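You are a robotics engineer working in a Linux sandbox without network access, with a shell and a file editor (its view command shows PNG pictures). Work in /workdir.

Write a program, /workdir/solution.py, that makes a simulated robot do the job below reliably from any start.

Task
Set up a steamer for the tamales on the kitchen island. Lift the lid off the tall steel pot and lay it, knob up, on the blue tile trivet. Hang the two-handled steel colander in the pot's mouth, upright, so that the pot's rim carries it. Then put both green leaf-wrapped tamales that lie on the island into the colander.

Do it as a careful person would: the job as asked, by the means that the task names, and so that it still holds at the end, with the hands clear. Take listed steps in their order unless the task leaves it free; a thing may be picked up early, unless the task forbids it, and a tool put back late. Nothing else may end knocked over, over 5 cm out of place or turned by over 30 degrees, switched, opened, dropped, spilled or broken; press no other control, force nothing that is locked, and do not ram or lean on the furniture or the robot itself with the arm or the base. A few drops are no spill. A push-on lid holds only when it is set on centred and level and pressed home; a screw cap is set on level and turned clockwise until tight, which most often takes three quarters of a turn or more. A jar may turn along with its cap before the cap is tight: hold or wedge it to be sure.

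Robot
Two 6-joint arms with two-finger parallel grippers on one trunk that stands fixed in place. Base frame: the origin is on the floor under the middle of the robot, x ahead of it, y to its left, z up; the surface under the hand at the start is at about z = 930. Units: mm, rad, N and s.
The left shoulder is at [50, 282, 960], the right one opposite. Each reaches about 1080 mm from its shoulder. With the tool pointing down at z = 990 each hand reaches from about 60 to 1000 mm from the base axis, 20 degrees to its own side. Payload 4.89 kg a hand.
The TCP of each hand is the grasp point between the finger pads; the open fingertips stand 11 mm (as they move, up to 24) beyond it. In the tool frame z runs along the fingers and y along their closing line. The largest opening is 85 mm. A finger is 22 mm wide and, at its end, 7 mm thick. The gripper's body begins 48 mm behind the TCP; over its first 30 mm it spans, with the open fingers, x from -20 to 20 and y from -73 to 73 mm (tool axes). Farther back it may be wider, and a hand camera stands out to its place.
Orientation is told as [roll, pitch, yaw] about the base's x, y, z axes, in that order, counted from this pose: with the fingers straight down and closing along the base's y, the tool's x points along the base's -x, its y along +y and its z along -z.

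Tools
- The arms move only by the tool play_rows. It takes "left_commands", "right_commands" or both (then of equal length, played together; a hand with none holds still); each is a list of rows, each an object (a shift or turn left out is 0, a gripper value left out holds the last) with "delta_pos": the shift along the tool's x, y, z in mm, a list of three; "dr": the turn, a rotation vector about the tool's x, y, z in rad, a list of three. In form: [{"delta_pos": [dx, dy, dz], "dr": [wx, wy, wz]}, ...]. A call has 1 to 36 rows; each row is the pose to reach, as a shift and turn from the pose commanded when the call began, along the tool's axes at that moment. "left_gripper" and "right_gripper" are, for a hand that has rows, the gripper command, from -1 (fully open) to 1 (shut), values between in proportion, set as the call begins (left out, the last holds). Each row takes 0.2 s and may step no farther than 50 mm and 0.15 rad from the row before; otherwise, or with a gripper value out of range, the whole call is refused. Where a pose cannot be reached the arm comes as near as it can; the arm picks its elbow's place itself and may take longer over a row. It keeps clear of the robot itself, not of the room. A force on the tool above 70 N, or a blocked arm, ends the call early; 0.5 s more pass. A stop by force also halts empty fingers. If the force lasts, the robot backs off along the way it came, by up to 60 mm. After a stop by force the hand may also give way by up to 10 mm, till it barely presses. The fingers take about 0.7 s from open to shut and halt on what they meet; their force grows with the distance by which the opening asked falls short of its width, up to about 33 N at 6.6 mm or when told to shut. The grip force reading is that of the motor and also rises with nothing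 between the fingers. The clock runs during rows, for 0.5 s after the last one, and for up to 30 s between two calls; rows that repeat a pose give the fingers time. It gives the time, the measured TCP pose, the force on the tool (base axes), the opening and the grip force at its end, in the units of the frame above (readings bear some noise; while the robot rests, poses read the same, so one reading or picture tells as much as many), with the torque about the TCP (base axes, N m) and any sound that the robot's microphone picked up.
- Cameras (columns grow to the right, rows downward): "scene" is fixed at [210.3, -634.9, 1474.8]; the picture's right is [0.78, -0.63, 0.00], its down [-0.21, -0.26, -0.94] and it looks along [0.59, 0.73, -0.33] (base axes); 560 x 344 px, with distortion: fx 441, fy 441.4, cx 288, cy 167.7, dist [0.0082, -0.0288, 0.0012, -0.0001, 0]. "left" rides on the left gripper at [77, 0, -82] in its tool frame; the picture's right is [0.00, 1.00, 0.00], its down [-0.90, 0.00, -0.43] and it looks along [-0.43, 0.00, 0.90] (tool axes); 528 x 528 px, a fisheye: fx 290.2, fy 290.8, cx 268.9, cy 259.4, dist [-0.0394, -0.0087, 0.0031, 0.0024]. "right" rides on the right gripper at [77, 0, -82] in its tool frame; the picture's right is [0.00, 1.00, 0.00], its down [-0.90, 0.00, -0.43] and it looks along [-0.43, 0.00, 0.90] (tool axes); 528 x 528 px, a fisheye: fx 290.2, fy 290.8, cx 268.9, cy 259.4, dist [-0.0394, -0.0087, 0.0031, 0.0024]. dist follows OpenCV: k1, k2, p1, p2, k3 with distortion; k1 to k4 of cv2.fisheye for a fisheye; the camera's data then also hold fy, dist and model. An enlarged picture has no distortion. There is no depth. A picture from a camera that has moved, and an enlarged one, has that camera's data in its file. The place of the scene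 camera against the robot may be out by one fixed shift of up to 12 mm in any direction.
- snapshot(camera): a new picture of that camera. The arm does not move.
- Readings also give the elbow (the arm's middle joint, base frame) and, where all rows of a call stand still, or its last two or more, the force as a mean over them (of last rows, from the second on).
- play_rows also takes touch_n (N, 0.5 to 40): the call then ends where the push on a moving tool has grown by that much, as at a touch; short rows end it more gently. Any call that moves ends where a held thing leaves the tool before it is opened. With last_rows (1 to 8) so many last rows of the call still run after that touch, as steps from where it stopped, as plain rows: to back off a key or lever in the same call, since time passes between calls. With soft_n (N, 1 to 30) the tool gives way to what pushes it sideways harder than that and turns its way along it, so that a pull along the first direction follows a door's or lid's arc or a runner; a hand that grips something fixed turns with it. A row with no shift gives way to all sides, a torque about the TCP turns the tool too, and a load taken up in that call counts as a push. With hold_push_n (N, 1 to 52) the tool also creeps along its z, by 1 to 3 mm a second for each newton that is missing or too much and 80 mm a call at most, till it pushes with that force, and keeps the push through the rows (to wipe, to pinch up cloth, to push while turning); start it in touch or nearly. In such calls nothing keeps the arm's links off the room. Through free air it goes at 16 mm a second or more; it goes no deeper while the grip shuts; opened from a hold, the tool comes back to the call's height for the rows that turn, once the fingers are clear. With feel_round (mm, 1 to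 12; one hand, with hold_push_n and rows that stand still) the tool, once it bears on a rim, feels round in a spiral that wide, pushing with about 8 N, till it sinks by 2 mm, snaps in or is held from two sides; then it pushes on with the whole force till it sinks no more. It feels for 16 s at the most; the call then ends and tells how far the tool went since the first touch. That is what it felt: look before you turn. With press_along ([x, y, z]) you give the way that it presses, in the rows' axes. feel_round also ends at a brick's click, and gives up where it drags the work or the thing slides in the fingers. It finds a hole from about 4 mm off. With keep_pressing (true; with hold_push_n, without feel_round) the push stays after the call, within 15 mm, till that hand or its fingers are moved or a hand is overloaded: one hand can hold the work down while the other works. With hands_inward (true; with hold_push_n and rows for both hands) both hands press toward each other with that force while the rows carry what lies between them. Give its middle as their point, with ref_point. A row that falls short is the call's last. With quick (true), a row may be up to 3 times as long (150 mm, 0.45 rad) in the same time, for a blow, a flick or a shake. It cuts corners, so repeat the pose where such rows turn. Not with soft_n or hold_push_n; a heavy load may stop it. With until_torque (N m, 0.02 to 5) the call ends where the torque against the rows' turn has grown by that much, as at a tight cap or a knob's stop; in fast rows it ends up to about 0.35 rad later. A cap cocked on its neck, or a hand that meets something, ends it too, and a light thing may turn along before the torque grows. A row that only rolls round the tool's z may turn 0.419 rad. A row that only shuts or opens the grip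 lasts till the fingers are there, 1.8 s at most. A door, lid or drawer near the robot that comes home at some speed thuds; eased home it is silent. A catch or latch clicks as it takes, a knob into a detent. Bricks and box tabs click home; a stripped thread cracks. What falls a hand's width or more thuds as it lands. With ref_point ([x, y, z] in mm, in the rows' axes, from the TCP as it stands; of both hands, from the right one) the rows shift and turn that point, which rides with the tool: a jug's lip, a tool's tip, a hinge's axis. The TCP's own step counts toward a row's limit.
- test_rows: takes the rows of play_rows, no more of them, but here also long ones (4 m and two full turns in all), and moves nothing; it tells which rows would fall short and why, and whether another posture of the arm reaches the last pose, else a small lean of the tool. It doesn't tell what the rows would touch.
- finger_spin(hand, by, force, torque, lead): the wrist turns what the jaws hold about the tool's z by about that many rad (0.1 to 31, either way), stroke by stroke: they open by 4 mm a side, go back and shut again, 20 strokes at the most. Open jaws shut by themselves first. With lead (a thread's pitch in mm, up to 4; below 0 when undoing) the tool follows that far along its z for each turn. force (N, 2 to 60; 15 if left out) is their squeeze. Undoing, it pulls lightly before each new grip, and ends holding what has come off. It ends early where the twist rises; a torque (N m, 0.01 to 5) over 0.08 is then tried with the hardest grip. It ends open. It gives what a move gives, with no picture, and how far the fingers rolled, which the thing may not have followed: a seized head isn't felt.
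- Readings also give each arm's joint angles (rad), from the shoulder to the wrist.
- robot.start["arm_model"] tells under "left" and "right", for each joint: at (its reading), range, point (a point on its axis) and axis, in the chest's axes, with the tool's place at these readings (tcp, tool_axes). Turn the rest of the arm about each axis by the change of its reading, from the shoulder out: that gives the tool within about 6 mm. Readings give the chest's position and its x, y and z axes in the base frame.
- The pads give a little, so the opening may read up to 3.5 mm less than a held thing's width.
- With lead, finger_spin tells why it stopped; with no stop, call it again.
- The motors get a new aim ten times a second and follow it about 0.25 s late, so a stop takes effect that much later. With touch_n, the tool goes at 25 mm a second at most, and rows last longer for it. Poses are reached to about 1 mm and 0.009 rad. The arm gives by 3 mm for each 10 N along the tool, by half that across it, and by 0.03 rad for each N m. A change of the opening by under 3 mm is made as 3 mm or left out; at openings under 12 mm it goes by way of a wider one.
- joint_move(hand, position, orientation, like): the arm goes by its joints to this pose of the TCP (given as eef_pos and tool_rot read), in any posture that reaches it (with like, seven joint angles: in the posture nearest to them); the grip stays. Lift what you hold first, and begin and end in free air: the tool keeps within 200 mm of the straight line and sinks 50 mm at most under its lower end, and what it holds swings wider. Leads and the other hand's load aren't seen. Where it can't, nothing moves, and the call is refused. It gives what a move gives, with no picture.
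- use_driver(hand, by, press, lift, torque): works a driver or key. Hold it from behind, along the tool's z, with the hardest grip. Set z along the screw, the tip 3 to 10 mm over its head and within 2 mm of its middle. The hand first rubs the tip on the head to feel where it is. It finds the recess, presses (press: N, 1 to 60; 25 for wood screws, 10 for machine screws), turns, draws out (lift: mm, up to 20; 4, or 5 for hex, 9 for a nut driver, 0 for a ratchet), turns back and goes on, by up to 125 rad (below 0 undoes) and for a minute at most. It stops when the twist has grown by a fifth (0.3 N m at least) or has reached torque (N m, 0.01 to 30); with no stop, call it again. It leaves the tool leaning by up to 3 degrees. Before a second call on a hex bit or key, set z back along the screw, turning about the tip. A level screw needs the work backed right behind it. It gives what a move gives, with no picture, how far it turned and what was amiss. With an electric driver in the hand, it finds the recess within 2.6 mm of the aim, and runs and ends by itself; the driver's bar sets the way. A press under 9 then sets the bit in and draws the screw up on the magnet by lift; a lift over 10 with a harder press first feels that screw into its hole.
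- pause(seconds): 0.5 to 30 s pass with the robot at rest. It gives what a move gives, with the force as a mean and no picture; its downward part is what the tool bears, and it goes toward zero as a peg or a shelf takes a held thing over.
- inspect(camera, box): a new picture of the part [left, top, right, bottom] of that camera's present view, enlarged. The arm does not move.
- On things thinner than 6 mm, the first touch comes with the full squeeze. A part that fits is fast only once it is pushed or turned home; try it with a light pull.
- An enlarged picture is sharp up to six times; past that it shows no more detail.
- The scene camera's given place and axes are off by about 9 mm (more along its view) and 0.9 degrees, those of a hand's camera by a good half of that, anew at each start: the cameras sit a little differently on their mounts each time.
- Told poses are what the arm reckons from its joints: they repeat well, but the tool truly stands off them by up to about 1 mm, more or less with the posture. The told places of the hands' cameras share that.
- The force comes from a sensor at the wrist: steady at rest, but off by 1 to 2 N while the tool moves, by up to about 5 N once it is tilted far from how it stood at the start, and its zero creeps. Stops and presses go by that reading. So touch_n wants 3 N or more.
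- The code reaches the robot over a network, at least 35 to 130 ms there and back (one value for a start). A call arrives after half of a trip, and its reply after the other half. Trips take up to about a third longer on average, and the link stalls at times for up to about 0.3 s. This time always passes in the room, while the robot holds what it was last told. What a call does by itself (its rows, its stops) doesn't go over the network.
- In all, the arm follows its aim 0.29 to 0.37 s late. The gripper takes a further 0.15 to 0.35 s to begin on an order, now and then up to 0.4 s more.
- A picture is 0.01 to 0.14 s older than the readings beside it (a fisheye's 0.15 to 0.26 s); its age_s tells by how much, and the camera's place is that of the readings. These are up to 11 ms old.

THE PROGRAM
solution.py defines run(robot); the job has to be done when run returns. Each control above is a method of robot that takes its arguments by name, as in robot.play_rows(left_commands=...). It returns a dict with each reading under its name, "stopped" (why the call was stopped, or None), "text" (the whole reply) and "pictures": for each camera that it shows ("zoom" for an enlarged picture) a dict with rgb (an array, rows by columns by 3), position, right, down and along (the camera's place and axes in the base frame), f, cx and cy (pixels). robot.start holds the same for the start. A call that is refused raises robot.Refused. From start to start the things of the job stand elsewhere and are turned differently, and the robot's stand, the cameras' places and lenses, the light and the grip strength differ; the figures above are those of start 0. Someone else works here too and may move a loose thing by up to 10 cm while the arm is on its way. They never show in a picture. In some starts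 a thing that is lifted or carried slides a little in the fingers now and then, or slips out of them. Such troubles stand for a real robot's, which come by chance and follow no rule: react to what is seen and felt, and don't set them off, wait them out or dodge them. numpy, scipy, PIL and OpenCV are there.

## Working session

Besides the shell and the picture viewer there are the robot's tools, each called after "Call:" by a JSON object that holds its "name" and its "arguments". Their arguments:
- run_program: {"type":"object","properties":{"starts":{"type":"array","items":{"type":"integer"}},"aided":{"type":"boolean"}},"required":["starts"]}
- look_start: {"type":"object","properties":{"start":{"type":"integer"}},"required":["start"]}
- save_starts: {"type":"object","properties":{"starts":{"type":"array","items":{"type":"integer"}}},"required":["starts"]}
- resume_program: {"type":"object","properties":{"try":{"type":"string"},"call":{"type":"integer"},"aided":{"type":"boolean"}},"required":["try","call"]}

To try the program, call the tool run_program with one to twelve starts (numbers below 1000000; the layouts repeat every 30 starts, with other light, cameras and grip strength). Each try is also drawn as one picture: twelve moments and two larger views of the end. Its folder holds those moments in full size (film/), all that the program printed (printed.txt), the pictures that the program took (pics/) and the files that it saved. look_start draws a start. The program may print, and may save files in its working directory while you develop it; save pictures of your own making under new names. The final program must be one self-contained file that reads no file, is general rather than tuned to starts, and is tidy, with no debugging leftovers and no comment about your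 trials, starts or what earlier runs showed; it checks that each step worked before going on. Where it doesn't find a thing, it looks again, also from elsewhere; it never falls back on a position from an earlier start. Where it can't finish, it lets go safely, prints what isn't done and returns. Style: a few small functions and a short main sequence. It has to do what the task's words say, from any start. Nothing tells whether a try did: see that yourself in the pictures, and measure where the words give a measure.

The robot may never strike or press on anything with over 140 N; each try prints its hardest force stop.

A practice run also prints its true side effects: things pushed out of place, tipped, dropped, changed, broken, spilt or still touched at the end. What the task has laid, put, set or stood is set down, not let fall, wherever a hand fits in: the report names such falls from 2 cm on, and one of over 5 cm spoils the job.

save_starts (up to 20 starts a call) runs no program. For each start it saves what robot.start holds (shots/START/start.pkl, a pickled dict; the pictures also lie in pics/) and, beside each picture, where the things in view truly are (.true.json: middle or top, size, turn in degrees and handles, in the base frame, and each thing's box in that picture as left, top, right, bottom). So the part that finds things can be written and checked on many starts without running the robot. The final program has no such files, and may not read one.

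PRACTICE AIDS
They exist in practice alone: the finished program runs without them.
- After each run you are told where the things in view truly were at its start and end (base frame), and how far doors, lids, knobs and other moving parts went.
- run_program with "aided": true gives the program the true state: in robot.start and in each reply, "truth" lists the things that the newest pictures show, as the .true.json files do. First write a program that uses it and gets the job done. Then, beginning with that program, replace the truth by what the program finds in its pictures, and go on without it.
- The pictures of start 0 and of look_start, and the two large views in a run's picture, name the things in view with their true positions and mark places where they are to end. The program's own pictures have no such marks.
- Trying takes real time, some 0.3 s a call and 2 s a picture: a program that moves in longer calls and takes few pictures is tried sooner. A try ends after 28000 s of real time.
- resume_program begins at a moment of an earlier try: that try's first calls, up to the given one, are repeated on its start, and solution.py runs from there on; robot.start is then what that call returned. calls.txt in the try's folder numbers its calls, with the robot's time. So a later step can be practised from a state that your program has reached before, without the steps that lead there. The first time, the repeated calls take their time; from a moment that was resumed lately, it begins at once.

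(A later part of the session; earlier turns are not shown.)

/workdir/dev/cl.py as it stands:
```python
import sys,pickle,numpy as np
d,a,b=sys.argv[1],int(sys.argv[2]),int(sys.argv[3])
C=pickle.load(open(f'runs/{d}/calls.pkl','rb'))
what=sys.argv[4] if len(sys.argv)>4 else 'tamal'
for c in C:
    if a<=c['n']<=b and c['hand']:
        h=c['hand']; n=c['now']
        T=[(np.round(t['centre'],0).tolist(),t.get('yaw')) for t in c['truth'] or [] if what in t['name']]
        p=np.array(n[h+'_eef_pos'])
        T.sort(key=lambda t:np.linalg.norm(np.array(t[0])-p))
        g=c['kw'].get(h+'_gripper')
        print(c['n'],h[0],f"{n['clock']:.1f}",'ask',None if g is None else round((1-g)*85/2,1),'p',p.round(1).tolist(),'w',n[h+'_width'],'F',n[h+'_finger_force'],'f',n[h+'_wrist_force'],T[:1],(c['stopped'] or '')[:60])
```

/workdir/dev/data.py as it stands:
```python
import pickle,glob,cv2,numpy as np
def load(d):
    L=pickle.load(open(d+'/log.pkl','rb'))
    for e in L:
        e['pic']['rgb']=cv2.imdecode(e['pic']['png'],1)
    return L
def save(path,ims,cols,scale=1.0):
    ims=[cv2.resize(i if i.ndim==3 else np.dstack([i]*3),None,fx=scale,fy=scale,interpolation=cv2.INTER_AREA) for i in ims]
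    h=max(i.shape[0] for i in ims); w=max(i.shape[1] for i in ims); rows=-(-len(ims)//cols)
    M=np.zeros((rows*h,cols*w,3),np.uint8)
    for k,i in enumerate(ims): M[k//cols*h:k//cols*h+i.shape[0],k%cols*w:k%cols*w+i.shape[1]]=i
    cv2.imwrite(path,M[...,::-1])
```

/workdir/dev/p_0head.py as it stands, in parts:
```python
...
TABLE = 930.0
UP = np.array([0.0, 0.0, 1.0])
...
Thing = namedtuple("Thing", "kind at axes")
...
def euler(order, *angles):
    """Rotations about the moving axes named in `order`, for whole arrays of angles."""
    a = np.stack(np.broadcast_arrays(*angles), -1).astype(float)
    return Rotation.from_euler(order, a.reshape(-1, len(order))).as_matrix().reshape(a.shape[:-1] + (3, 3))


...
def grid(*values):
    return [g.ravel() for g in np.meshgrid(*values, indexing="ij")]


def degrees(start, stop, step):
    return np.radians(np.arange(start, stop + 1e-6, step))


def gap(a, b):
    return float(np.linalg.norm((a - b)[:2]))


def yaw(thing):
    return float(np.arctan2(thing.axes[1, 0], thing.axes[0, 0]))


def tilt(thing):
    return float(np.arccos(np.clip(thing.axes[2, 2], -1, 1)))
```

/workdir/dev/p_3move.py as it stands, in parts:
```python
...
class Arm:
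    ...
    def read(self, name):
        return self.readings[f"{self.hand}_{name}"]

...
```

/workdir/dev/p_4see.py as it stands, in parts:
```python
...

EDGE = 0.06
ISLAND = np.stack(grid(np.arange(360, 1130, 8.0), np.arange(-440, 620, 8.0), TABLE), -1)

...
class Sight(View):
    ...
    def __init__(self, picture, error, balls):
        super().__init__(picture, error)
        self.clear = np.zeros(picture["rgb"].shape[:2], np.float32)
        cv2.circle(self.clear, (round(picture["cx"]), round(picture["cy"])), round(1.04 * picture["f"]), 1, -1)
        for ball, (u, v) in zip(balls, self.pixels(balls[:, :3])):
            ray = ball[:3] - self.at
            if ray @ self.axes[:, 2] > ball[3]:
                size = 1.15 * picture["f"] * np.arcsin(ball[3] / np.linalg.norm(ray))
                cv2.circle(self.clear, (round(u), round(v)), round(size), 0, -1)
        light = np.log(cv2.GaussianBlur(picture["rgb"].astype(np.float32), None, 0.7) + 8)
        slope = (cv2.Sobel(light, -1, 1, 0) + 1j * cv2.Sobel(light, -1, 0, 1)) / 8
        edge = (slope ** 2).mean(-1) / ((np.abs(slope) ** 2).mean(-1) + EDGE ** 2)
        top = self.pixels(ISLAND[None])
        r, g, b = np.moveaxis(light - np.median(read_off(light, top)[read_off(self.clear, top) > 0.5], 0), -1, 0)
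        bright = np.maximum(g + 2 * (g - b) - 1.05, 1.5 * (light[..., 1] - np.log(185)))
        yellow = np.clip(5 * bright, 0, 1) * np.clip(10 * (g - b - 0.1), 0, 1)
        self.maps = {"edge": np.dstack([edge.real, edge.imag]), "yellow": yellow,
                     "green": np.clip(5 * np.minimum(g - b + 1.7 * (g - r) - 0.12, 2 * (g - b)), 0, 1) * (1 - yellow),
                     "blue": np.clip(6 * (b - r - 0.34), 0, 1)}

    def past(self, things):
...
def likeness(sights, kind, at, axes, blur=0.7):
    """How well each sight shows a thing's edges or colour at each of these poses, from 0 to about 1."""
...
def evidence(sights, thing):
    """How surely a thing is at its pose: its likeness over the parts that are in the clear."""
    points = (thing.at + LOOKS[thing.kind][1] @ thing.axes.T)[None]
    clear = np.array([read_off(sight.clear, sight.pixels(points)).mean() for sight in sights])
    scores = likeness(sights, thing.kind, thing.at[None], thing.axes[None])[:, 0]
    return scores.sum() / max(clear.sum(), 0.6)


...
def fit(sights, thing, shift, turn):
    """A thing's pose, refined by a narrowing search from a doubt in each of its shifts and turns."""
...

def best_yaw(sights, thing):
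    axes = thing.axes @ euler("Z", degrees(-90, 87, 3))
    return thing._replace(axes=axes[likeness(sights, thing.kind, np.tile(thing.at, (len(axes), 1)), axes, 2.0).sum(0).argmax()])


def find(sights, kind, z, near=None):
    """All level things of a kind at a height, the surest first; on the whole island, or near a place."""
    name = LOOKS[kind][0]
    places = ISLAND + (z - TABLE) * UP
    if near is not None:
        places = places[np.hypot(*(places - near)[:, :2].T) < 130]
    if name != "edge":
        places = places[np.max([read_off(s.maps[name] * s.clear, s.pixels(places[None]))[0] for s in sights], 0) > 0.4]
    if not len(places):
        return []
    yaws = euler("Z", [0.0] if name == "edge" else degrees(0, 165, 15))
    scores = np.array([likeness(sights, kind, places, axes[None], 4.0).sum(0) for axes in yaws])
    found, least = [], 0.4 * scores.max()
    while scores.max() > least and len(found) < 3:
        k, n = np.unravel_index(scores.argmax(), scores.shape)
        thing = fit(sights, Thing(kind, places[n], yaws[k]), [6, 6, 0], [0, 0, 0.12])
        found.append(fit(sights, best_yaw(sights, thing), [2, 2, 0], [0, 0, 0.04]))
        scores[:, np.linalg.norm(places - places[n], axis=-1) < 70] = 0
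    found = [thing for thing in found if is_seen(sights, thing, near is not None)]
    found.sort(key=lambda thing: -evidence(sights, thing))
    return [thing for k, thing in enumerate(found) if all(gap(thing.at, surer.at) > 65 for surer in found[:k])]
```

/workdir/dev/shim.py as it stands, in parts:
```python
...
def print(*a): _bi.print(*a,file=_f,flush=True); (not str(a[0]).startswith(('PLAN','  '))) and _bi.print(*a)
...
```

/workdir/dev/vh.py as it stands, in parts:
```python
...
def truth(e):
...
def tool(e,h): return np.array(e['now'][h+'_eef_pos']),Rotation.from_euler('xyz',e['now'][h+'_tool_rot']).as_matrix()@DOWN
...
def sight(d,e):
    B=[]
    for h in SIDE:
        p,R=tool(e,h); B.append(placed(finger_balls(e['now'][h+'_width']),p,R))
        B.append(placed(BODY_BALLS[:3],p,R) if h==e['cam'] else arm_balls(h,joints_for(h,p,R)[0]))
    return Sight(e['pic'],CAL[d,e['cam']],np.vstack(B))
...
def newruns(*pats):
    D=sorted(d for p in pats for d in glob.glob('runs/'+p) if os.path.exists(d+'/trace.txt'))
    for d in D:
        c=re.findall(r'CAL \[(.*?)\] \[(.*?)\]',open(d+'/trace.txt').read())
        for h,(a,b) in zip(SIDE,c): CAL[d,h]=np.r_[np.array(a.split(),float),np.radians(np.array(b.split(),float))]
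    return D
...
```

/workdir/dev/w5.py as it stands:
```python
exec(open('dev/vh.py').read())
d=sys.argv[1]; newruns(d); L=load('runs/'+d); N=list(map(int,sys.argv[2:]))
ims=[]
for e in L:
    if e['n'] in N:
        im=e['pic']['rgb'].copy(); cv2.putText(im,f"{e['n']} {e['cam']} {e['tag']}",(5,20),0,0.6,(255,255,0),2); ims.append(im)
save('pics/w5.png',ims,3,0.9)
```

View /workdir/pics/w5.png

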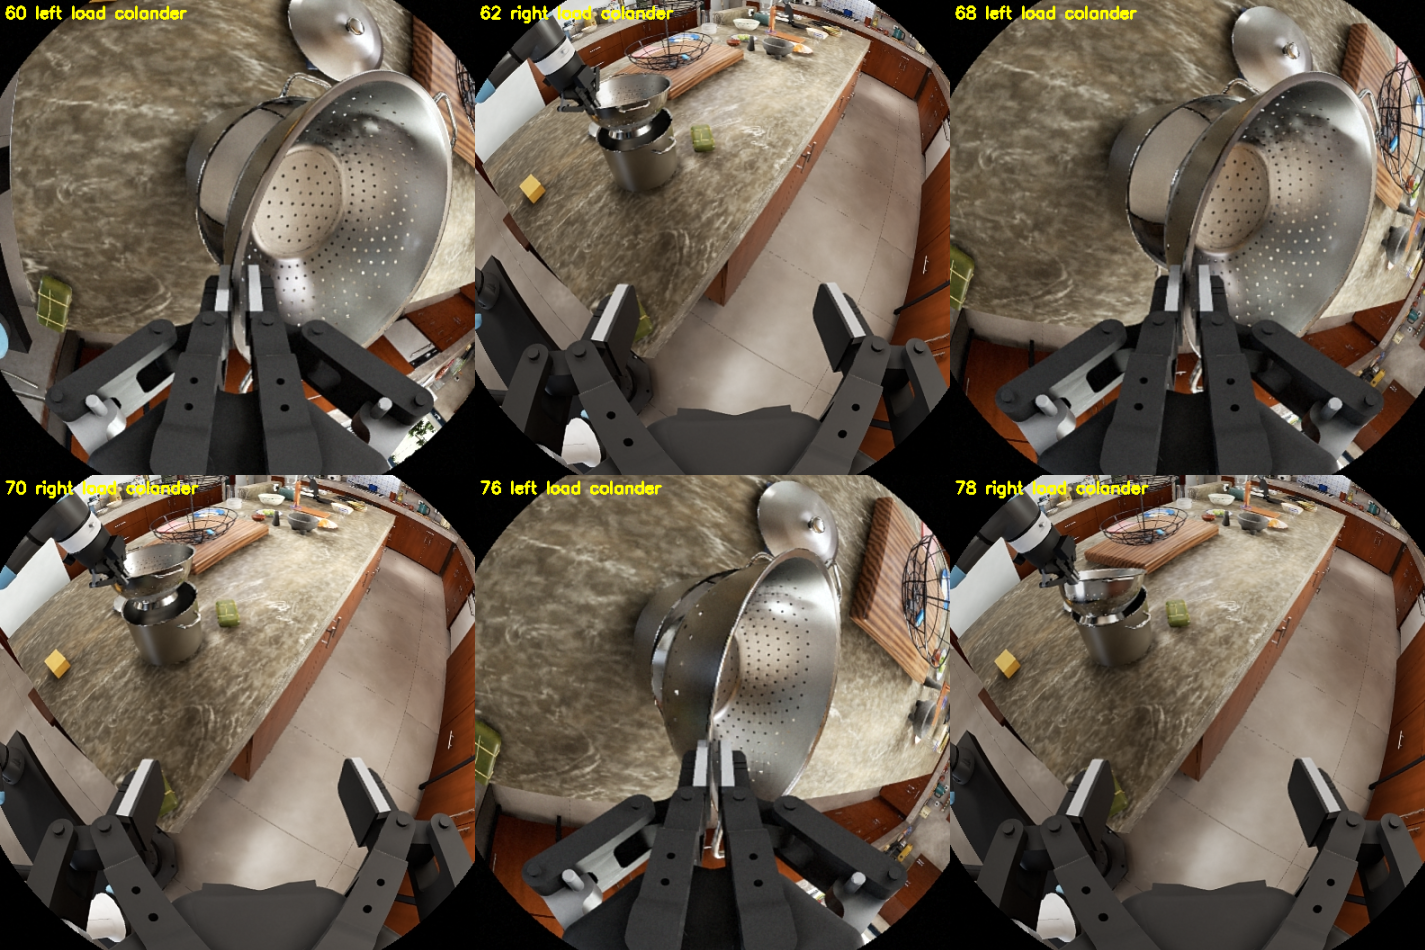

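```bash
cd /workdir; cp -r dev dev_bak6
python3 - <<'E'
import re
def sub(f,a,b):
    s=open(f).read(); assert s.count(a)==1,(f,a,s.count(a)); open(f,'w').write(s.replace(a,b))
see='dev/p_4see.py'; job='dev/p_5job.py'; head='dev/p_0head.py'; plan='dev/p_2plan.py'
sub(see,'EDGE = 0.06\n','')
sub(see,'+ EDGE ** 2)','+ 0.06 ** 2)')
sub(see,'''        self.maps = {"edge": np.dstack([edge.real, edge.imag]), "yellow": yellow,
                     "green": np.clip(5 * np.minimum(g - b + 1.7 * (g - r) - 0.12, 2 * (g - b)), 0, 1) * (1 - yellow),
                     "blue": np.clip(6 * (b - r - 0.34), 0, 1)}
''','''        green = np.clip(5 * np.minimum(g - b + 1.7 * (g - r) - 0.12, 2 * (g - b)), 0, 1) * (1 - yellow)
        glint = 2 * int(6 * picture["f"] / max(self.at[2] - TABLE, 100)) + 1
        self.maps = {"edge": np.dstack([edge.real, edge.imag]), "yellow": yellow,
                     "green": cv2.morphologyEx(cv2.medianBlur(green, 3), cv2.MORPH_CLOSE, np.ones((glint, glint))),
                     "blue": np.clip(6 * (b - r - 0.34), 0, 1)}
''')
sub(see,'''def best_yaw(sights, thing):
    axes = thing.axes @ euler("Z", degrees(-90, 87, 3))
    return thing._replace(axes=axes[likeness(sights, thing.kind, np.tile(thing.at, (len(axes), 1)), axes, 2.0).sum(0).argmax()])
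''','''YAWS = euler("Z", degrees(-90, 87, 3))
TILTS = euler("XY", *grid(*[degrees(-30, 30, 2)] * 2))


def best_turn(sights, thing, turns):
    """A thing, turned on its place by the one of some turns that suits the pictures best."""
    axes = thing.axes @ turns
    scores = likeness(sights, thing.kind, np.tile(thing.at, (len(axes), 1)), axes, 2.0).sum(0)
    return thing._replace(axes=axes[scores.argmax()])
''')
sub(see,'best_yaw(sights, thing), [2, 2, 0]','best_turn(sights, thing, YAWS), [2, 2, 0]')
sub(head,'''def tilt(thing):
    return float(np.arccos(np.clip(thing.axes[2, 2], -1, 1)))
''','''def tilt(thing):
    return float(np.arccos(np.clip(thing.axes[2, 2], -1, 1)))


def level(thing, z):
    return Thing(thing.kind, np.r_[thing.at[:2], z], euler("Z", yaw(thing)))
''')
E
cat > dev/w6.py <<'E'
exec(open('dev/vh.py').read())
def guesses(p,held):
    for k in range(5):
        sag=Rotation.from_rotvec(0.0011*k*np.cross(UP,held.at-p)).as_matrix()
        yield Thing(held.kind,p+sag@(held.at-p)-4*k*UP,sag@held.axes)
import re
for d in newruns('051_*','019_*','013_*'):
    L=load(d); C=pickle.load(open(d+'/calls.pkl','rb'))
    for i,e in enumerate(L):
        if e['tag']=='load colander' and e['cam']=='left':
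            S=[sight(d,e),sight(d,L[i+1])]; 
            tr=[t for t in L[i+1]['truth']+e['truth'] if t['name']=='colander'][0]
            h='left' if e['now']['left_width']<20 else 'right'
            # nominal in-hand pose from the first closing
            c=[c for c in C if c['n']<e['n'] and c['kw'].get(h+'_gripper')==1.0][-1]; c0=[x for x in C if x['n']<c['n'] and x['truth'] and any(t['name']=='colander' for t in x['truth'])][-1]
            t0=truth(c0)['colander']; p0,R0=tool(c,h); p,R=tool(e,h)
            held=Thing('colander',p+R@R0.T@(t0.at-p0),R@R0.T@t0.axes)
            t=time.time()
            F=[fit(S,g,[2,2,4],0.04) for g in guesses(p,held)]
            err=lambda f:np.linalg.norm(f.at-62.5*f.axes[:,2]-tr['centre'])
            print(d[5:],e['n'],f'held {evidence(S,held):.2f}/{err(held):.0f} |',' '.join(f'{evidence(S,f):.2f}/{err(f):.0f}/t{np.degrees(tilt(f)):.0f}' for f in F),f'{time.time()-t:.1f}s')
E
python3 dev/w6.py
```

```text
Traceback (most recent call last):
  File "/workdir/dev/w6.py", line 11, in <module>
    S=[sight(d,e),sight(d,L[i+1])];
       ~~~~~^^^^^
  File "<string>", line 23, in sight
  File "<string>", line 506, in __init__
cv2.error: OpenCV(4.12.0) /io/opencv/modules/imgproc/src/median_blur.simd.hpp:887: error: (-210:Unsupported format or combination of formats)  in function 'medianBlur'
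```

```bash
cd /workdir; python3 - <<'E'
def sub(f,a,b):
    s=open(f).read(); assert s.count(a)==1,(f,a,s.count(a)); open(f,'w').write(s.replace(a,b))
sub('dev/p_4see.py','1.5 * (light[..., 1] - np.log(185))','1.5 * (light[..., 1] - 5.22)')
E
python3 dev/w6.py
```

```text
013_start0 54 held 0.32/3 | 0.52/2/t0 0.43/6/t1 0.14/26/t11 0.09/54/t21 0.16/70/t25 0.9s
013_start12 54 held 0.41/5 | 0.53/2/t13 0.45/8/t13 0.13/43/t7 0.13/48/t10 0.13/71/t21 0.9s
013_start2 66 held 0.31/4 | 0.39/5/t3 0.36/3/t1 0.15/30/t12 0.05/58/t18 0.13/82/t32 0.9s
013_start45 54 held 0.35/4 | 0.51/3/t13 0.51/3/t13 0.17/43/t7 0.15/46/t10 0.20/77/t21 0.9s
013_start5 56 held 0.50/1 | 0.55/3/t1 0.54/3/t1 0.18/25/t12 0.13/47/t25 0.14/67/t33 0.8s
013_start7 54 held 0.27/3 | 0.44/3/t2 0.15/26/t12 0.15/26/t12 0.22/64/t28 0.28/70/t32 0.9s
019_start31 56 held 0.41/2 | 0.47/3/t1 0.47/3/t1 0.20/28/t13 0.09/45/t22 0.19/67/t39 0.9s
019_start33 54 held 0.30/6 | 0.43/2/t2 0.40/3/t1 0.16/38/t17 0.14/71/t32 0.17/73/t33 0.9s
019_start34 56 held 0.34/3 | 0.41/5/t3 0.40/5/t3 0.15/27/t12 0.09/51/t21 0.18/76/t35 0.8s
019_start36 54 held 0.37/4 | 0.55/3/t9 0.51/5/t9 0.12/29/t7 0.09/49/t14 0.17/79/t28 0.8s
019_start38 54 held 0.33/4 | 0.48/1/t3 0.47/2/t3 0.16/28/t10 0.08/56/t20 0.09/73/t35 0.8s
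019_start39 54 held 0.26/4 | 0.52/2/t8 0.51/3/t8 0.22/27/t7 0.13/46/t13 0.25/80/t24 0.8s
019_start40 54 held 0.46/1 | 0.53/1/t8 0.24/21/t9 0.19/27/t6 0.14/47/t14 0.30/74/t25 0.8s
019_start41 56 held 0.28/1 | 0.52/3/t3 0.52/3/t3 0.16/30/t13 0.12/43/t19 0.15/76/t35 0.8s
019_start43 56 held 0.25/4 | 0.46/3/t1 0.42/1/t2 0.12/33/t15 0.28/52/t24 0.23/74/t31 0.9s
019_start44 54 held 0.41/2 | 0.45/1/t1 0.45/2/t1 0.17/28/t11 0.12/52/t24 0.11/63/t29 0.8s
019_start46 56 held 0.23/6 | 0.48/2/t1 0.47/2/t1 0.16/26/t14 0.11/48/t17 0.13/74/t30 0.8s
019_start47 56 held 0.13/10 | 0.55/3/t10 0.19/30/t6 0.19/30/t6 0.11/47/t14 0.17/81/t20 0.9s
051_start33 60 held 0.14/5 | 0.47/4/t5 0.15/25/t7 0.12/33/t12 0.14/64/t26 0.23/86/t35 0.8s
051_start34 58 held 0.39/1 | 0.46/3/t1 0.46/3/t1 0.19/29/t13 0.06/53/t23 0.18/76/t34 0.8s
051_start35 60 held 0.30/5 | 0.53/5/t3 0.52/5/t2 0.14/30/t11 0.11/49/t25 0.16/65/t35 0.8s
051_start37 60 held 0.06/34 | 0.34/14/t8 0.44/4/t8 0.45/3/t8 0.16/22/t19 0.10/40/t28 0.8s
051_start37 68 held 0.04/53 | 0.26/57/t16 0.31/30/t5 0.40/9/t7 0.42/6/t7 0.19/21/t18 0.8s
051_start37 76 held 0.02/96 | 0.18/85/t4 0.22/72/t6 0.25/57/t1 0.22/46/t6 0.26/19/t20 0.8s
051_start39 58 held 0.28/5 | 0.55/3/t7 0.53/3/t8 0.24/29/t7 0.15/45/t15 0.16/65/t22 0.9s
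051_start43 71 held 0.24/5 | 0.49/1/t8 0.27/14/t15 0.19/27/t12 0.10/46/t14 0.20/79/t28 0.9s
051_start61 60 held 0.42/1 | 0.50/2/t1 0.50/1/t1 0.20/29/t14 0.13/48/t22 0.10/65/t32 0.8s
051_start63 60 held 0.32/6 | 0.45/3/t3 0.18/25/t9 0.16/27/t10 0.10/47/t21 0.12/67/t30 0.8s
```

```bash
cd /workdir; cat > dev/w7.py <<'E'
exec(open('dev/vh.py').read())
def guesses(p,held):
    for k in range(0,5,2):
        sag=Rotation.from_rotvec(0.0011*k*np.cross(UP,held.at-p)).as_matrix()
        yield Thing(held.kind,p+sag@(held.at-p)-4*k*UP,sag@held.axes)
kind=sys.argv[1]
for d in newruns('051_*','019_*','013_*'):
    L=load(d); C=pickle.load(open(d+'/calls.pkl','rb'))
    for i,e in enumerate(L):
        if e['tag']=='load '+kind and e['cam']=='left':
            S=[sight(d,e),sight(d,L[i+1])]
            h='left' if e['now']['left_finger_force']>1 else 'right'
            p,R=tool(e,h)
            near=lambda W,p:min((v for v in W.values() if v.kind==kind),key=lambda v:np.linalg.norm(v.at-p))
            tr=near(truth(e if h=='left' else L[i+1]),p)
            c=[c for c in C if c['n']<e['n'] and (c['kw'].get(h+'_gripper') or -1)>-0.6][-1]
            p0,R0=tool(c,h); t0=near(truth(c),p0)
            held=Thing(kind,p+R@R0.T@(t0.at-p0),R@R0.T@t0.axes)
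            F=[fit(S,g,[2,2,4],0.04) for g in guesses(p,held)]
            err=lambda f:f'{np.hypot(*(f.at-tr.at)[:2]):.0f},{(f.at-tr.at)[2]:.0f}'
            print(d[5:],e['n'],h[0],f'held {evidence(S,held):.2f}/{err(held)} |',' '.join(f'{evidence(S,f):.2f}/{err(f)}/t{np.degrees(np.linalg.norm(Rotation.from_matrix(f.axes@held.axes.T).as_rotvec())):.0f}' for f in F))
E
python3 dev/w7.py tamal | cut -c1-100; python3 dev/w7.py lid | cut -c1-100
```

```text
013_start0 81 l held 0.35/1,14 | 0.64/1,-0/t8 0.64/1,-1/t7 0.60/3,-7/t3
013_start0 123 r held 0.80/0,-0 | 0.87/2,-5/t4 0.87/2,-5/t4 0.86/2,-5/t4
013_start0 150 l held 0.61/0,0 | 0.71/1,-2/t7 0.71/1,-2/t7 0.71/1,-2/t7
013_start12 98 l held 0.44/1,0 | 0.63/4,-11/t7 0.65/5,-12/t9 0.65/5,-12/t9
013_start12 131 l held 0.56/1,0 | 0.68/3,-3/t5 0.68/3,-3/t5 0.68/3,-3/t5
013_start2 96 l held 0.57/1,0 | 0.68/5,-5/t7 0.68/5,-6/t5 0.68/5,-6/t5
013_start2 125 r held 0.41/1,1 | 0.63/2,-11/t9 0.63/2,-11/t9 0.63/3,-11/t8
013_start45 81 r held 0.66/1,5 | 0.82/3,-7/t3 0.82/3,-7/t3 0.82/3,-7/t3
013_start45 125 r held 0.65/0,4 | 0.84/4,-3/t3 0.84/4,-3/t3 0.83/4,-5/t3
013_start45 154 l held 0.56/0,3 | 0.72/6,-12/t7 0.72/6,-13/t7 0.72/6,-13/t7
013_start45 185 l held 0.36/0,8 | 0.71/3,-5/t2 0.71/3,-6/t2 0.70/4,-10/t5
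013_start5 83 l held 0.65/1,0 | 0.76/1,-1/t7 0.76/1,-1/t7 0.76/1,-2/t7
013_start5 116 r held 0.21/0,12 | 0.54/3,-4/t2 0.54/3,-4/t2 0.54/3,-5/t3
013_start7 84 l held 0.61/1,1 | 0.72/3,-3/t7 0.72/3,-3/t7 0.72/4,-3/t6
013_start7 115 r held 0.51/4,9 | 0.64/3,3/t6 0.64/3,3/t6 0.62/1,3/t4
013_start7 144 l held 0.47/1,0 | 0.58/2,-1/t9 0.58/2,-1/t9 0.57/2,-2/t7
019_start31 82 r held 0.70/1,-0 | 0.79/1,-4/t7 0.78/1,-5/t7 0.78/1,-5/t7
019_start31 108 l held 0.50/0,0 | 0.67/2,-11/t4 0.67/2,-11/t5 0.67/2,-11/t5
019_start31 136 r held 0.73/2,-0 | 0.86/3,-6/t2 0.83/3,-8/t3 0.83/3,-8/t3
019_start31 161 l held 0.53/1,0 | 0.65/2,-12/t6 0.65/2,-12/t7 0.65/2,-12/t7
019_start33 107 r held 0.62/1,0 | 0.77/3,-10/t7 0.78/3,-10/t8 0.78/3,-10/t8
019_start33 135 l held 0.41/1,-0 | 0.60/1,-14/t6 0.61/3,-14/t7 0.61/3,-14/t7
019_start33 165 l held 0.28/0,0 | 0.49/5,1/t11 0.49/5,0/t11 0.39/4,-19/t8
019_start34 81 l held 0.36/2,11 | 0.65/3,0/t6 0.65/3,0/t6 0.65/1,-2/t5
019_start34 108 r held 0.55/0,-0 | 0.65/1,-0/t7 0.65/1,-1/t7 0.65/1,-1/t6
019_start34 154 l held 0.55/1,0 | 0.66/2,-9/t5 0.66/2,-10/t6 0.66/2,-10/t6
019_start36 79 r held 0.46/1,0 | 0.76/6,-13/t7 0.76/5,-13/t7 0.75/5,-13/t7
019_start36 106 r held 0.54/0,0 | 0.70/4,-3/t4 0.69/4,-3/t4 0.69/3,-4/t4
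019_start38 79 r held 0.39/1,-0 | 0.65/3,-17/t11 0.65/3,-17/t11 0.63/3,-17/t10
019_start39 80 l held 0.44/1,1 | 0.68/1,-8/t4 0.68/1,-8/t4 0.68/1,-8/t4
019_start39 150 l held 0.59/1,2 | 0.74/3,-5/t2 0.74/3,-5/t2 0.74/3,-6/t1
019_start40 80 l held 0.47/0,6 | 0.71/3,-7/t0 0.71/3,-7/t0 0.71/3,-7/t1
019_start40 109 r held 0.82/2,-1 | 0.80/3,-6/t3 0.81/3,-6/t3 0.80/3,-6/t3
019_start40 134 l held 0.60/0,0 | 0.74/6,-11/t6 0.74/6,-11/t5 0.74/6,-11/t6
019_start41 94 r held 0.42/1,4 | 0.67/3,-12/t10 0.67/3,-12/t10 0.64/1,-13/t9
019_start41 121 r held 0.33/1,4 | 0.60/4,-6/t4 0.60/4,-6/t4 0.60/4,-6/t4
019_start43 82 l held 0.54/0,0 | 0.67/2,-4/t6 0.67/2,-4/t6 0.67/2,-4/t6
019_start43 111 l held 0.51/1,0 | 0.58/1,-6/t6 0.58/1,-6/t6 0.55/2,-11/t5
019_start44 80 l held 0.52/1,-0 | 0.65/1,-5/t4 0.65/1,-5/t4 0.64/1,-7/t2
019_start44 120 r held 0.01/53,81 | 0.19/43,83/t6 0.23/55,54/t5 0.23/56,54/t4
019_start44 149 r held 0.12/40,78 | 0.16/38,84/t2 0.16/41,70/t7 0.21/47,56/t8
019_start44 178 r held 0.53/1,6 | 0.81/0,-3/t8 0.81/0,-4/t9 0.81/0,-4/t9
019_start46 81 l held 0.53/1,0 | 0.65/2,-12/t7 0.64/2,-12/t7 0.64/3,-13/t8
019_start46 108 r held 0.54/0,0 | 0.68/1,-4/t5 0.68/1,-4/t5 0.68/1,-4/t5
019_start47 82 l held 0.59/0,0 | 0.70/2,-5/t2 0.70/3,-5/t2 0.70/3,-6/t2
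019_start47 110 l held 0.61/0,-1 | 0.73/3,-6/t5 0.73/3,-7/t5 0.73/3,-7/t5
051_start33 105 r held 0.67/1,5 | 0.79/2,-4/t5 0.79/2,-4/t5 0.79/2,-5/t5
051_start33 136 l held 0.44/1,-1 | 0.59/1,-6/t2 0.59/1,-6/t2 0.59/1,-6/t2
051_start33 172 l held 0.38/0,-1 | 0.59/6,-15/t6 0.60/7,-15/t8 0.60/7,-15/t8
051_start34 87 l held 0.55/0,0 | 0.64/1,-3/t8 0.64/1,-3/t8 0.63/1,-4/t7
051_start34 202 r held 0.56/0,-1 | 0.69/1,1/t6 0.69/1,1/t6 0.68/1,1/t6
051_start34 231 l held 0.49/1,3 | 0.65/2,-10/t7 0.65/2,-10/t7 0.65/2,-10/t7
051_start35 89 l held 0.62/0,-0 | 0.75/4,-7/t2 0.75/4,-7/t2 0.75/4,-10/t3
051_start35 121 r held 0.47/1,1 | 0.63/2,-5/t3 0.63/2,-6/t2 0.63/2,-6/t2
051_start37 107 r held 0.48/4,16 | 0.59/5,15/t8 0.59/5,14/t7 0.56/3,12/t6
051_start37 136 l held 0.57/1,-0 | 0.63/1,-6/t5 0.62/1,-8/t5 0.62/1,-8/t5
051_start37 167 l held 0.43/1,4 | 0.57/3,1/t6 0.56/3,1/t6 0.56/3,1/t6
051_start39 88 l held 0.38/1,4 | 0.68/1,-8/t2 0.68/1,-8/t2 0.67/1,-8/t2
051_start39 132 r held 0.66/1,-0 | 0.78/2,-2/t5 0.77/2,-2/t5 0.77/2,-2/t5
051_start39 187 l held 0.37/1,7 | 0.65/3,-6/t5 0.65/3,-6/t5 0.65/3,-6/t5
051_start43 102 l held 0.55/1,1 | 0.67/2,-5/t5 0.66/1,-5/t4 0.66/1,-5/t4
051_start43 135 l held 0.51/0,1 | 0.59/1,-6/t5 0.59/3,-8/t4 0.58/3,-9/t4
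051_start61 89 r held 0.66/1,6 | 0.90/2,-6/t1 0.90/2,-7/t1 0.90/2,-7/t3
051_start61 190 r held 0.64/1,-1 | 0.73/2,-8/t5 0.73/2,-8/t5 0.73/2,-8/t5
051_start61 220 l held 0.63/0,-0 | 0.72/4,-8/t3 0.72/4,-9/t4 0.72/5,-9/t4
051_start61 252 l held 0.29/1,12 | 0.60/2,-9/t6 0.62/3,-10/t6 0.62/3,-10/t6
051_start63 90 l held 0.48/0,0 | 0.64/2,-4/t3 0.64/1,-4/t3 0.63/1,-5/t2
051_start63 122 r held 0.30/0,10 | 0.64/3,-2/t8 0.64/3,-2/t9 0.64/3,-2/t9
013_start0 29 l held 0.35/1,0 | 0.48/1,5/t0 0.48/1,5/t0 0.42/1,2/t3
013_start12 29 l held 0.54/1,1 | 0.58/1,0/t2 0.58/1,0/t2 0.57/1,-0/t2
013_start2 29 l held 0.28/1,0 | 0.34/0,1/t3 0.34/0,1/t3 0.29/0,-22/t9
013_start45 29 r held 0.40/2,4 | 0.57/0,2/t2 0.57/0,2/t2 0.57/0,2/t3
013_start5 30 l held 0.36/3,7 | 0.63/2,6/t6 0.62/3,6/t6 0.59/3,5/t6
013_start7 29 l held 0.30/1,-0 | 0.49/1,6/t0 0.49/1,6/t0 0.40/3,0/t2
019_start31 30 l held 0.58/1,0 | 0.68/0,4/t1 0.68/0,4/t1 0.66/0,2/t0
019_start33 29 l held 0.32/1,1 | 0.46/3,4/t3 0.46/3,4/t3 0.43/3,2/t3
019_start34 30 l held 0.28/2,2 | 0.41/2,4/t4 0.42/2,4/t4 0.41/1,4/t3
019_start36 29 l held 0.48/0,0 | 0.55/1,2/t1 0.55/1,2/t1 0.53/2,1/t1
019_start38 29 r held 0.47/0,-0 | 0.54/3,-4/t4 0.54/3,-5/t4 0.54/3,-5/t4
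019_start39 29 l held 0.21/1,7 | 0.45/0,2/t5 0.44/0,2/t5 0.45/0,2/t5
019_start40 29 l held 0.46/1,-1 | 0.52/2,1/t2 0.52/2,1/t2 0.52/2,1/t2
019_start41 30 r held 0.47/2,5 | 0.57/2,5/t3 0.57/2,5/t3 0.57/2,5/t3
019_start43 30 l held 0.31/0,0 | 0.43/1,4/t2 0.43/1,4/t2 0.34/3,-6/t5
019_start44 29 l held 0.33/3,4 | 0.47/1,4/t4 0.48/1,4/t5 0.44/2,-5/t7
019_start46 30 l held 0.49/0,0 | 0.69/1,5/t1 0.69/1,5/t1 0.69/1,5/t1
019_start47 30 l held 0.30/1,0 | 0.36/1,1/t2 0.36/1,1/t2 0.36/1,1/t2
051_start33 32 l held 0.35/1,3 | 0.46/2,4/t2 0.46/2,4/t2 0.46/2,4/t2
051_start34 31 l held 0.38/1,2 | 0.42/0,3/t2 0.42/0,3/t2 0.42/0,3/t2
051_start35 32 l held 0.38/1,-0 | 0.43/0,2/t1 0.43/0,2/t1 0.32/5,-11/t6
051_start37 32 l held 0.34/1,3 | 0.36/3,10/t5 0.37/0,3/t1 0.37/0,3/t1
051_start39 31 l held 0.24/1,7 | 0.45/0,1/t4 0.45/0,1/t4 0.45/0,1/t4
051_start43 32 l held 0.29/1,-0 | 0.41/1,4/t1 0.41/1,4/t1 0.39/1,2/t1
051_start61 32 l held 0.44/0,-0 | 0.57/2,4/t2 0.56/2,4/t2 0.53/2,2/t4
051_start63 32 l held 0.36/1,1 | 0.40/2,2/t1 0.40/2,2/t1 0.40/2,2/t1
```

```bash
cd /workdir; cat > dev/w8.py <<'E'
exec(open('dev/vh.py').read())
for d in newruns('051_*','019_*','013_*'):
    L=load(d); out=[]
    for i,e in enumerate(L[:-1]):
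        f=L[i+1]
        if e['tag']=='survey'==f['tag'] and e['cam']=='left' and f['cam']=='right' and f['n']==e['n']+2:
            T={t['name']:t for t in e['truth']+f['truth']}
            if not {'stock pot','colander','stock pot lid'}<=set(T) or T['stock pot lid']['centre'][2]>1050: continue
            if len(out)>=4: break
            S=[sight(d,e),sight(d,f)]; pot=np.array(T['stock pot']['centre']); c=np.array(T['colander']['centre'])
            inpot=c[2]>1050
            g=Thing('colander',np.r_[pot[:2]+[3,-3],1150.],euler('Z',np.radians(T['colander']['yaw'])))
            r=fit(S,best_turn(S,g,TILTS),[4,4,0],[0.04,0.04,0.02])
            out.append(f"{'IN ' if inpot else 'emp'} {evidence(S,r):.2f} t{np.degrees(tilt(r)):.0f}"+(f"/{np.degrees(gap(c,pot)/62):.0f} e{gap(r.at,pot):.0f}" if inpot else ''))
    print(d[5:],' | '.join(out))
E
python3 dev/w8.py
```

```text
013_start0 emp 0.31 t27 | IN  0.48 t1/1 e3 | IN  0.41 t2/1 e5 | IN  0.42 t3/1 e5
013_start12 emp 0.29 t31 | IN  0.48 t2/1 e0 | IN  0.50 t3/1 e1 | IN  0.45 t2/1 e1
013_start2 emp 0.27 t33 | emp 0.26 t33 | IN  0.45 t3/1 e2 | IN  0.44 t3/1 e3
013_start45 emp 0.27 t30 | IN  0.52 t2/1 e2 | IN  0.52 t3/1 e2 | IN  0.49 t2/1 e2
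013_start5 emp 0.27 t35 | IN  0.57 t1/1 e2 | IN  0.53 t0/1 e3 | IN  0.52 t0/1 e3
013_start7 emp 0.23 t27 | IN  0.57 t1/1 e1 | IN  0.52 t0/1 e3 | IN  0.55 t1/1 e2
019_start31 emp 0.28 t30 | IN  0.52 t6/5 e1 | IN  0.52 t6/5 e1 | IN  0.46 t5/5 e4
019_start33 emp 0.24 t30 | IN  0.45 t2/1 e1 | IN  0.46 t1/1 e1 | IN  0.48 t0/1 e2
019_start34 emp 0.25 t30 | IN  0.47 t1/1 e3 | IN  0.42 t2/1 e3 | IN  0.45 t4/1 e3
019_start36 emp 0.22 t31 | IN  0.53 t1/0 e2 | IN  0.52 t0/0 e2 | IN  0.52 t1/0 e1
019_start38 emp 0.21 t29 | IN  0.51 t2/1 e2 | IN  0.50 t2/1 e0 | IN  0.50 t2/1 e0
019_start39 emp 0.30 t32 | IN  0.52 t4/3 e3 | IN  0.52 t4/3 e4 | IN  0.50 t4/3 e4
019_start40 emp 0.30 t29 | IN  0.50 t1/1 e3 | IN  0.50 t1/1 e2 | IN  0.48 t1/1 e1
019_start41 emp 0.25 t29 | IN  0.54 t1/2 e2 | IN  0.54 t2/2 e1 | IN  0.51 t3/2 e3
019_start43 emp 0.25 t29 | IN  0.49 t0/0 e2 | IN  0.44 t1/0 e3 | IN  0.43 t1/0 e4
019_start44 emp 0.27 t34 | IN  0.51 t1/1 e1 | IN  0.50 t1/1 e3 | IN  0.51 t1/1 e3
019_start46 emp 0.29 t31 | IN  0.49 t2/0 e0 | IN  0.46 t3/0 e2 | IN  0.50 t1/0 e4
019_start47 emp 0.26 t25 | IN  0.41 t2/3 e4 | IN  0.42 t2/3 e4 | IN  0.41 t2/3 e4
051_start33 emp 0.27 t29 | IN  0.48 t2/3 e3 | IN  0.46 t2/3 e2 | IN  0.44 t1/3 e3
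051_start34 emp 0.25 t30 | IN  0.47 t1/0 e4 | IN  0.43 t3/0 e5 | IN  0.45 t2/0 e4
051_start35 emp 0.26 t30 | IN  0.57 t2/2 e0 | IN  0.53 t2/2 e3 | IN  0.54 t2/2 e3
051_start37 emp 0.22 t27 | IN  0.50 t10/10 e2 | IN  0.49 t8/7 e3 | IN  0.44 t7/7 e3
051_start39 emp 0.29 t32 | IN  0.50 t0/1 e2 | IN  0.50 t1/1 e2 | IN  0.51 t1/1 e5
051_start43 emp 0.26 t28 | emp 0.26 t29 | IN  0.49 t3/1 e2 | IN  0.45 t3/1 e3
051_start61 emp 0.30 t28 | IN  0.51 t0/0 e3 | IN  0.52 t2/0 e3 | IN  0.50 t1/0 e3
051_start63 emp 0.26 t30 | IN  0.49 t1/2 e3 | IN  0.49 t1/2 e3 | IN  0.53 t2/2 e4
```

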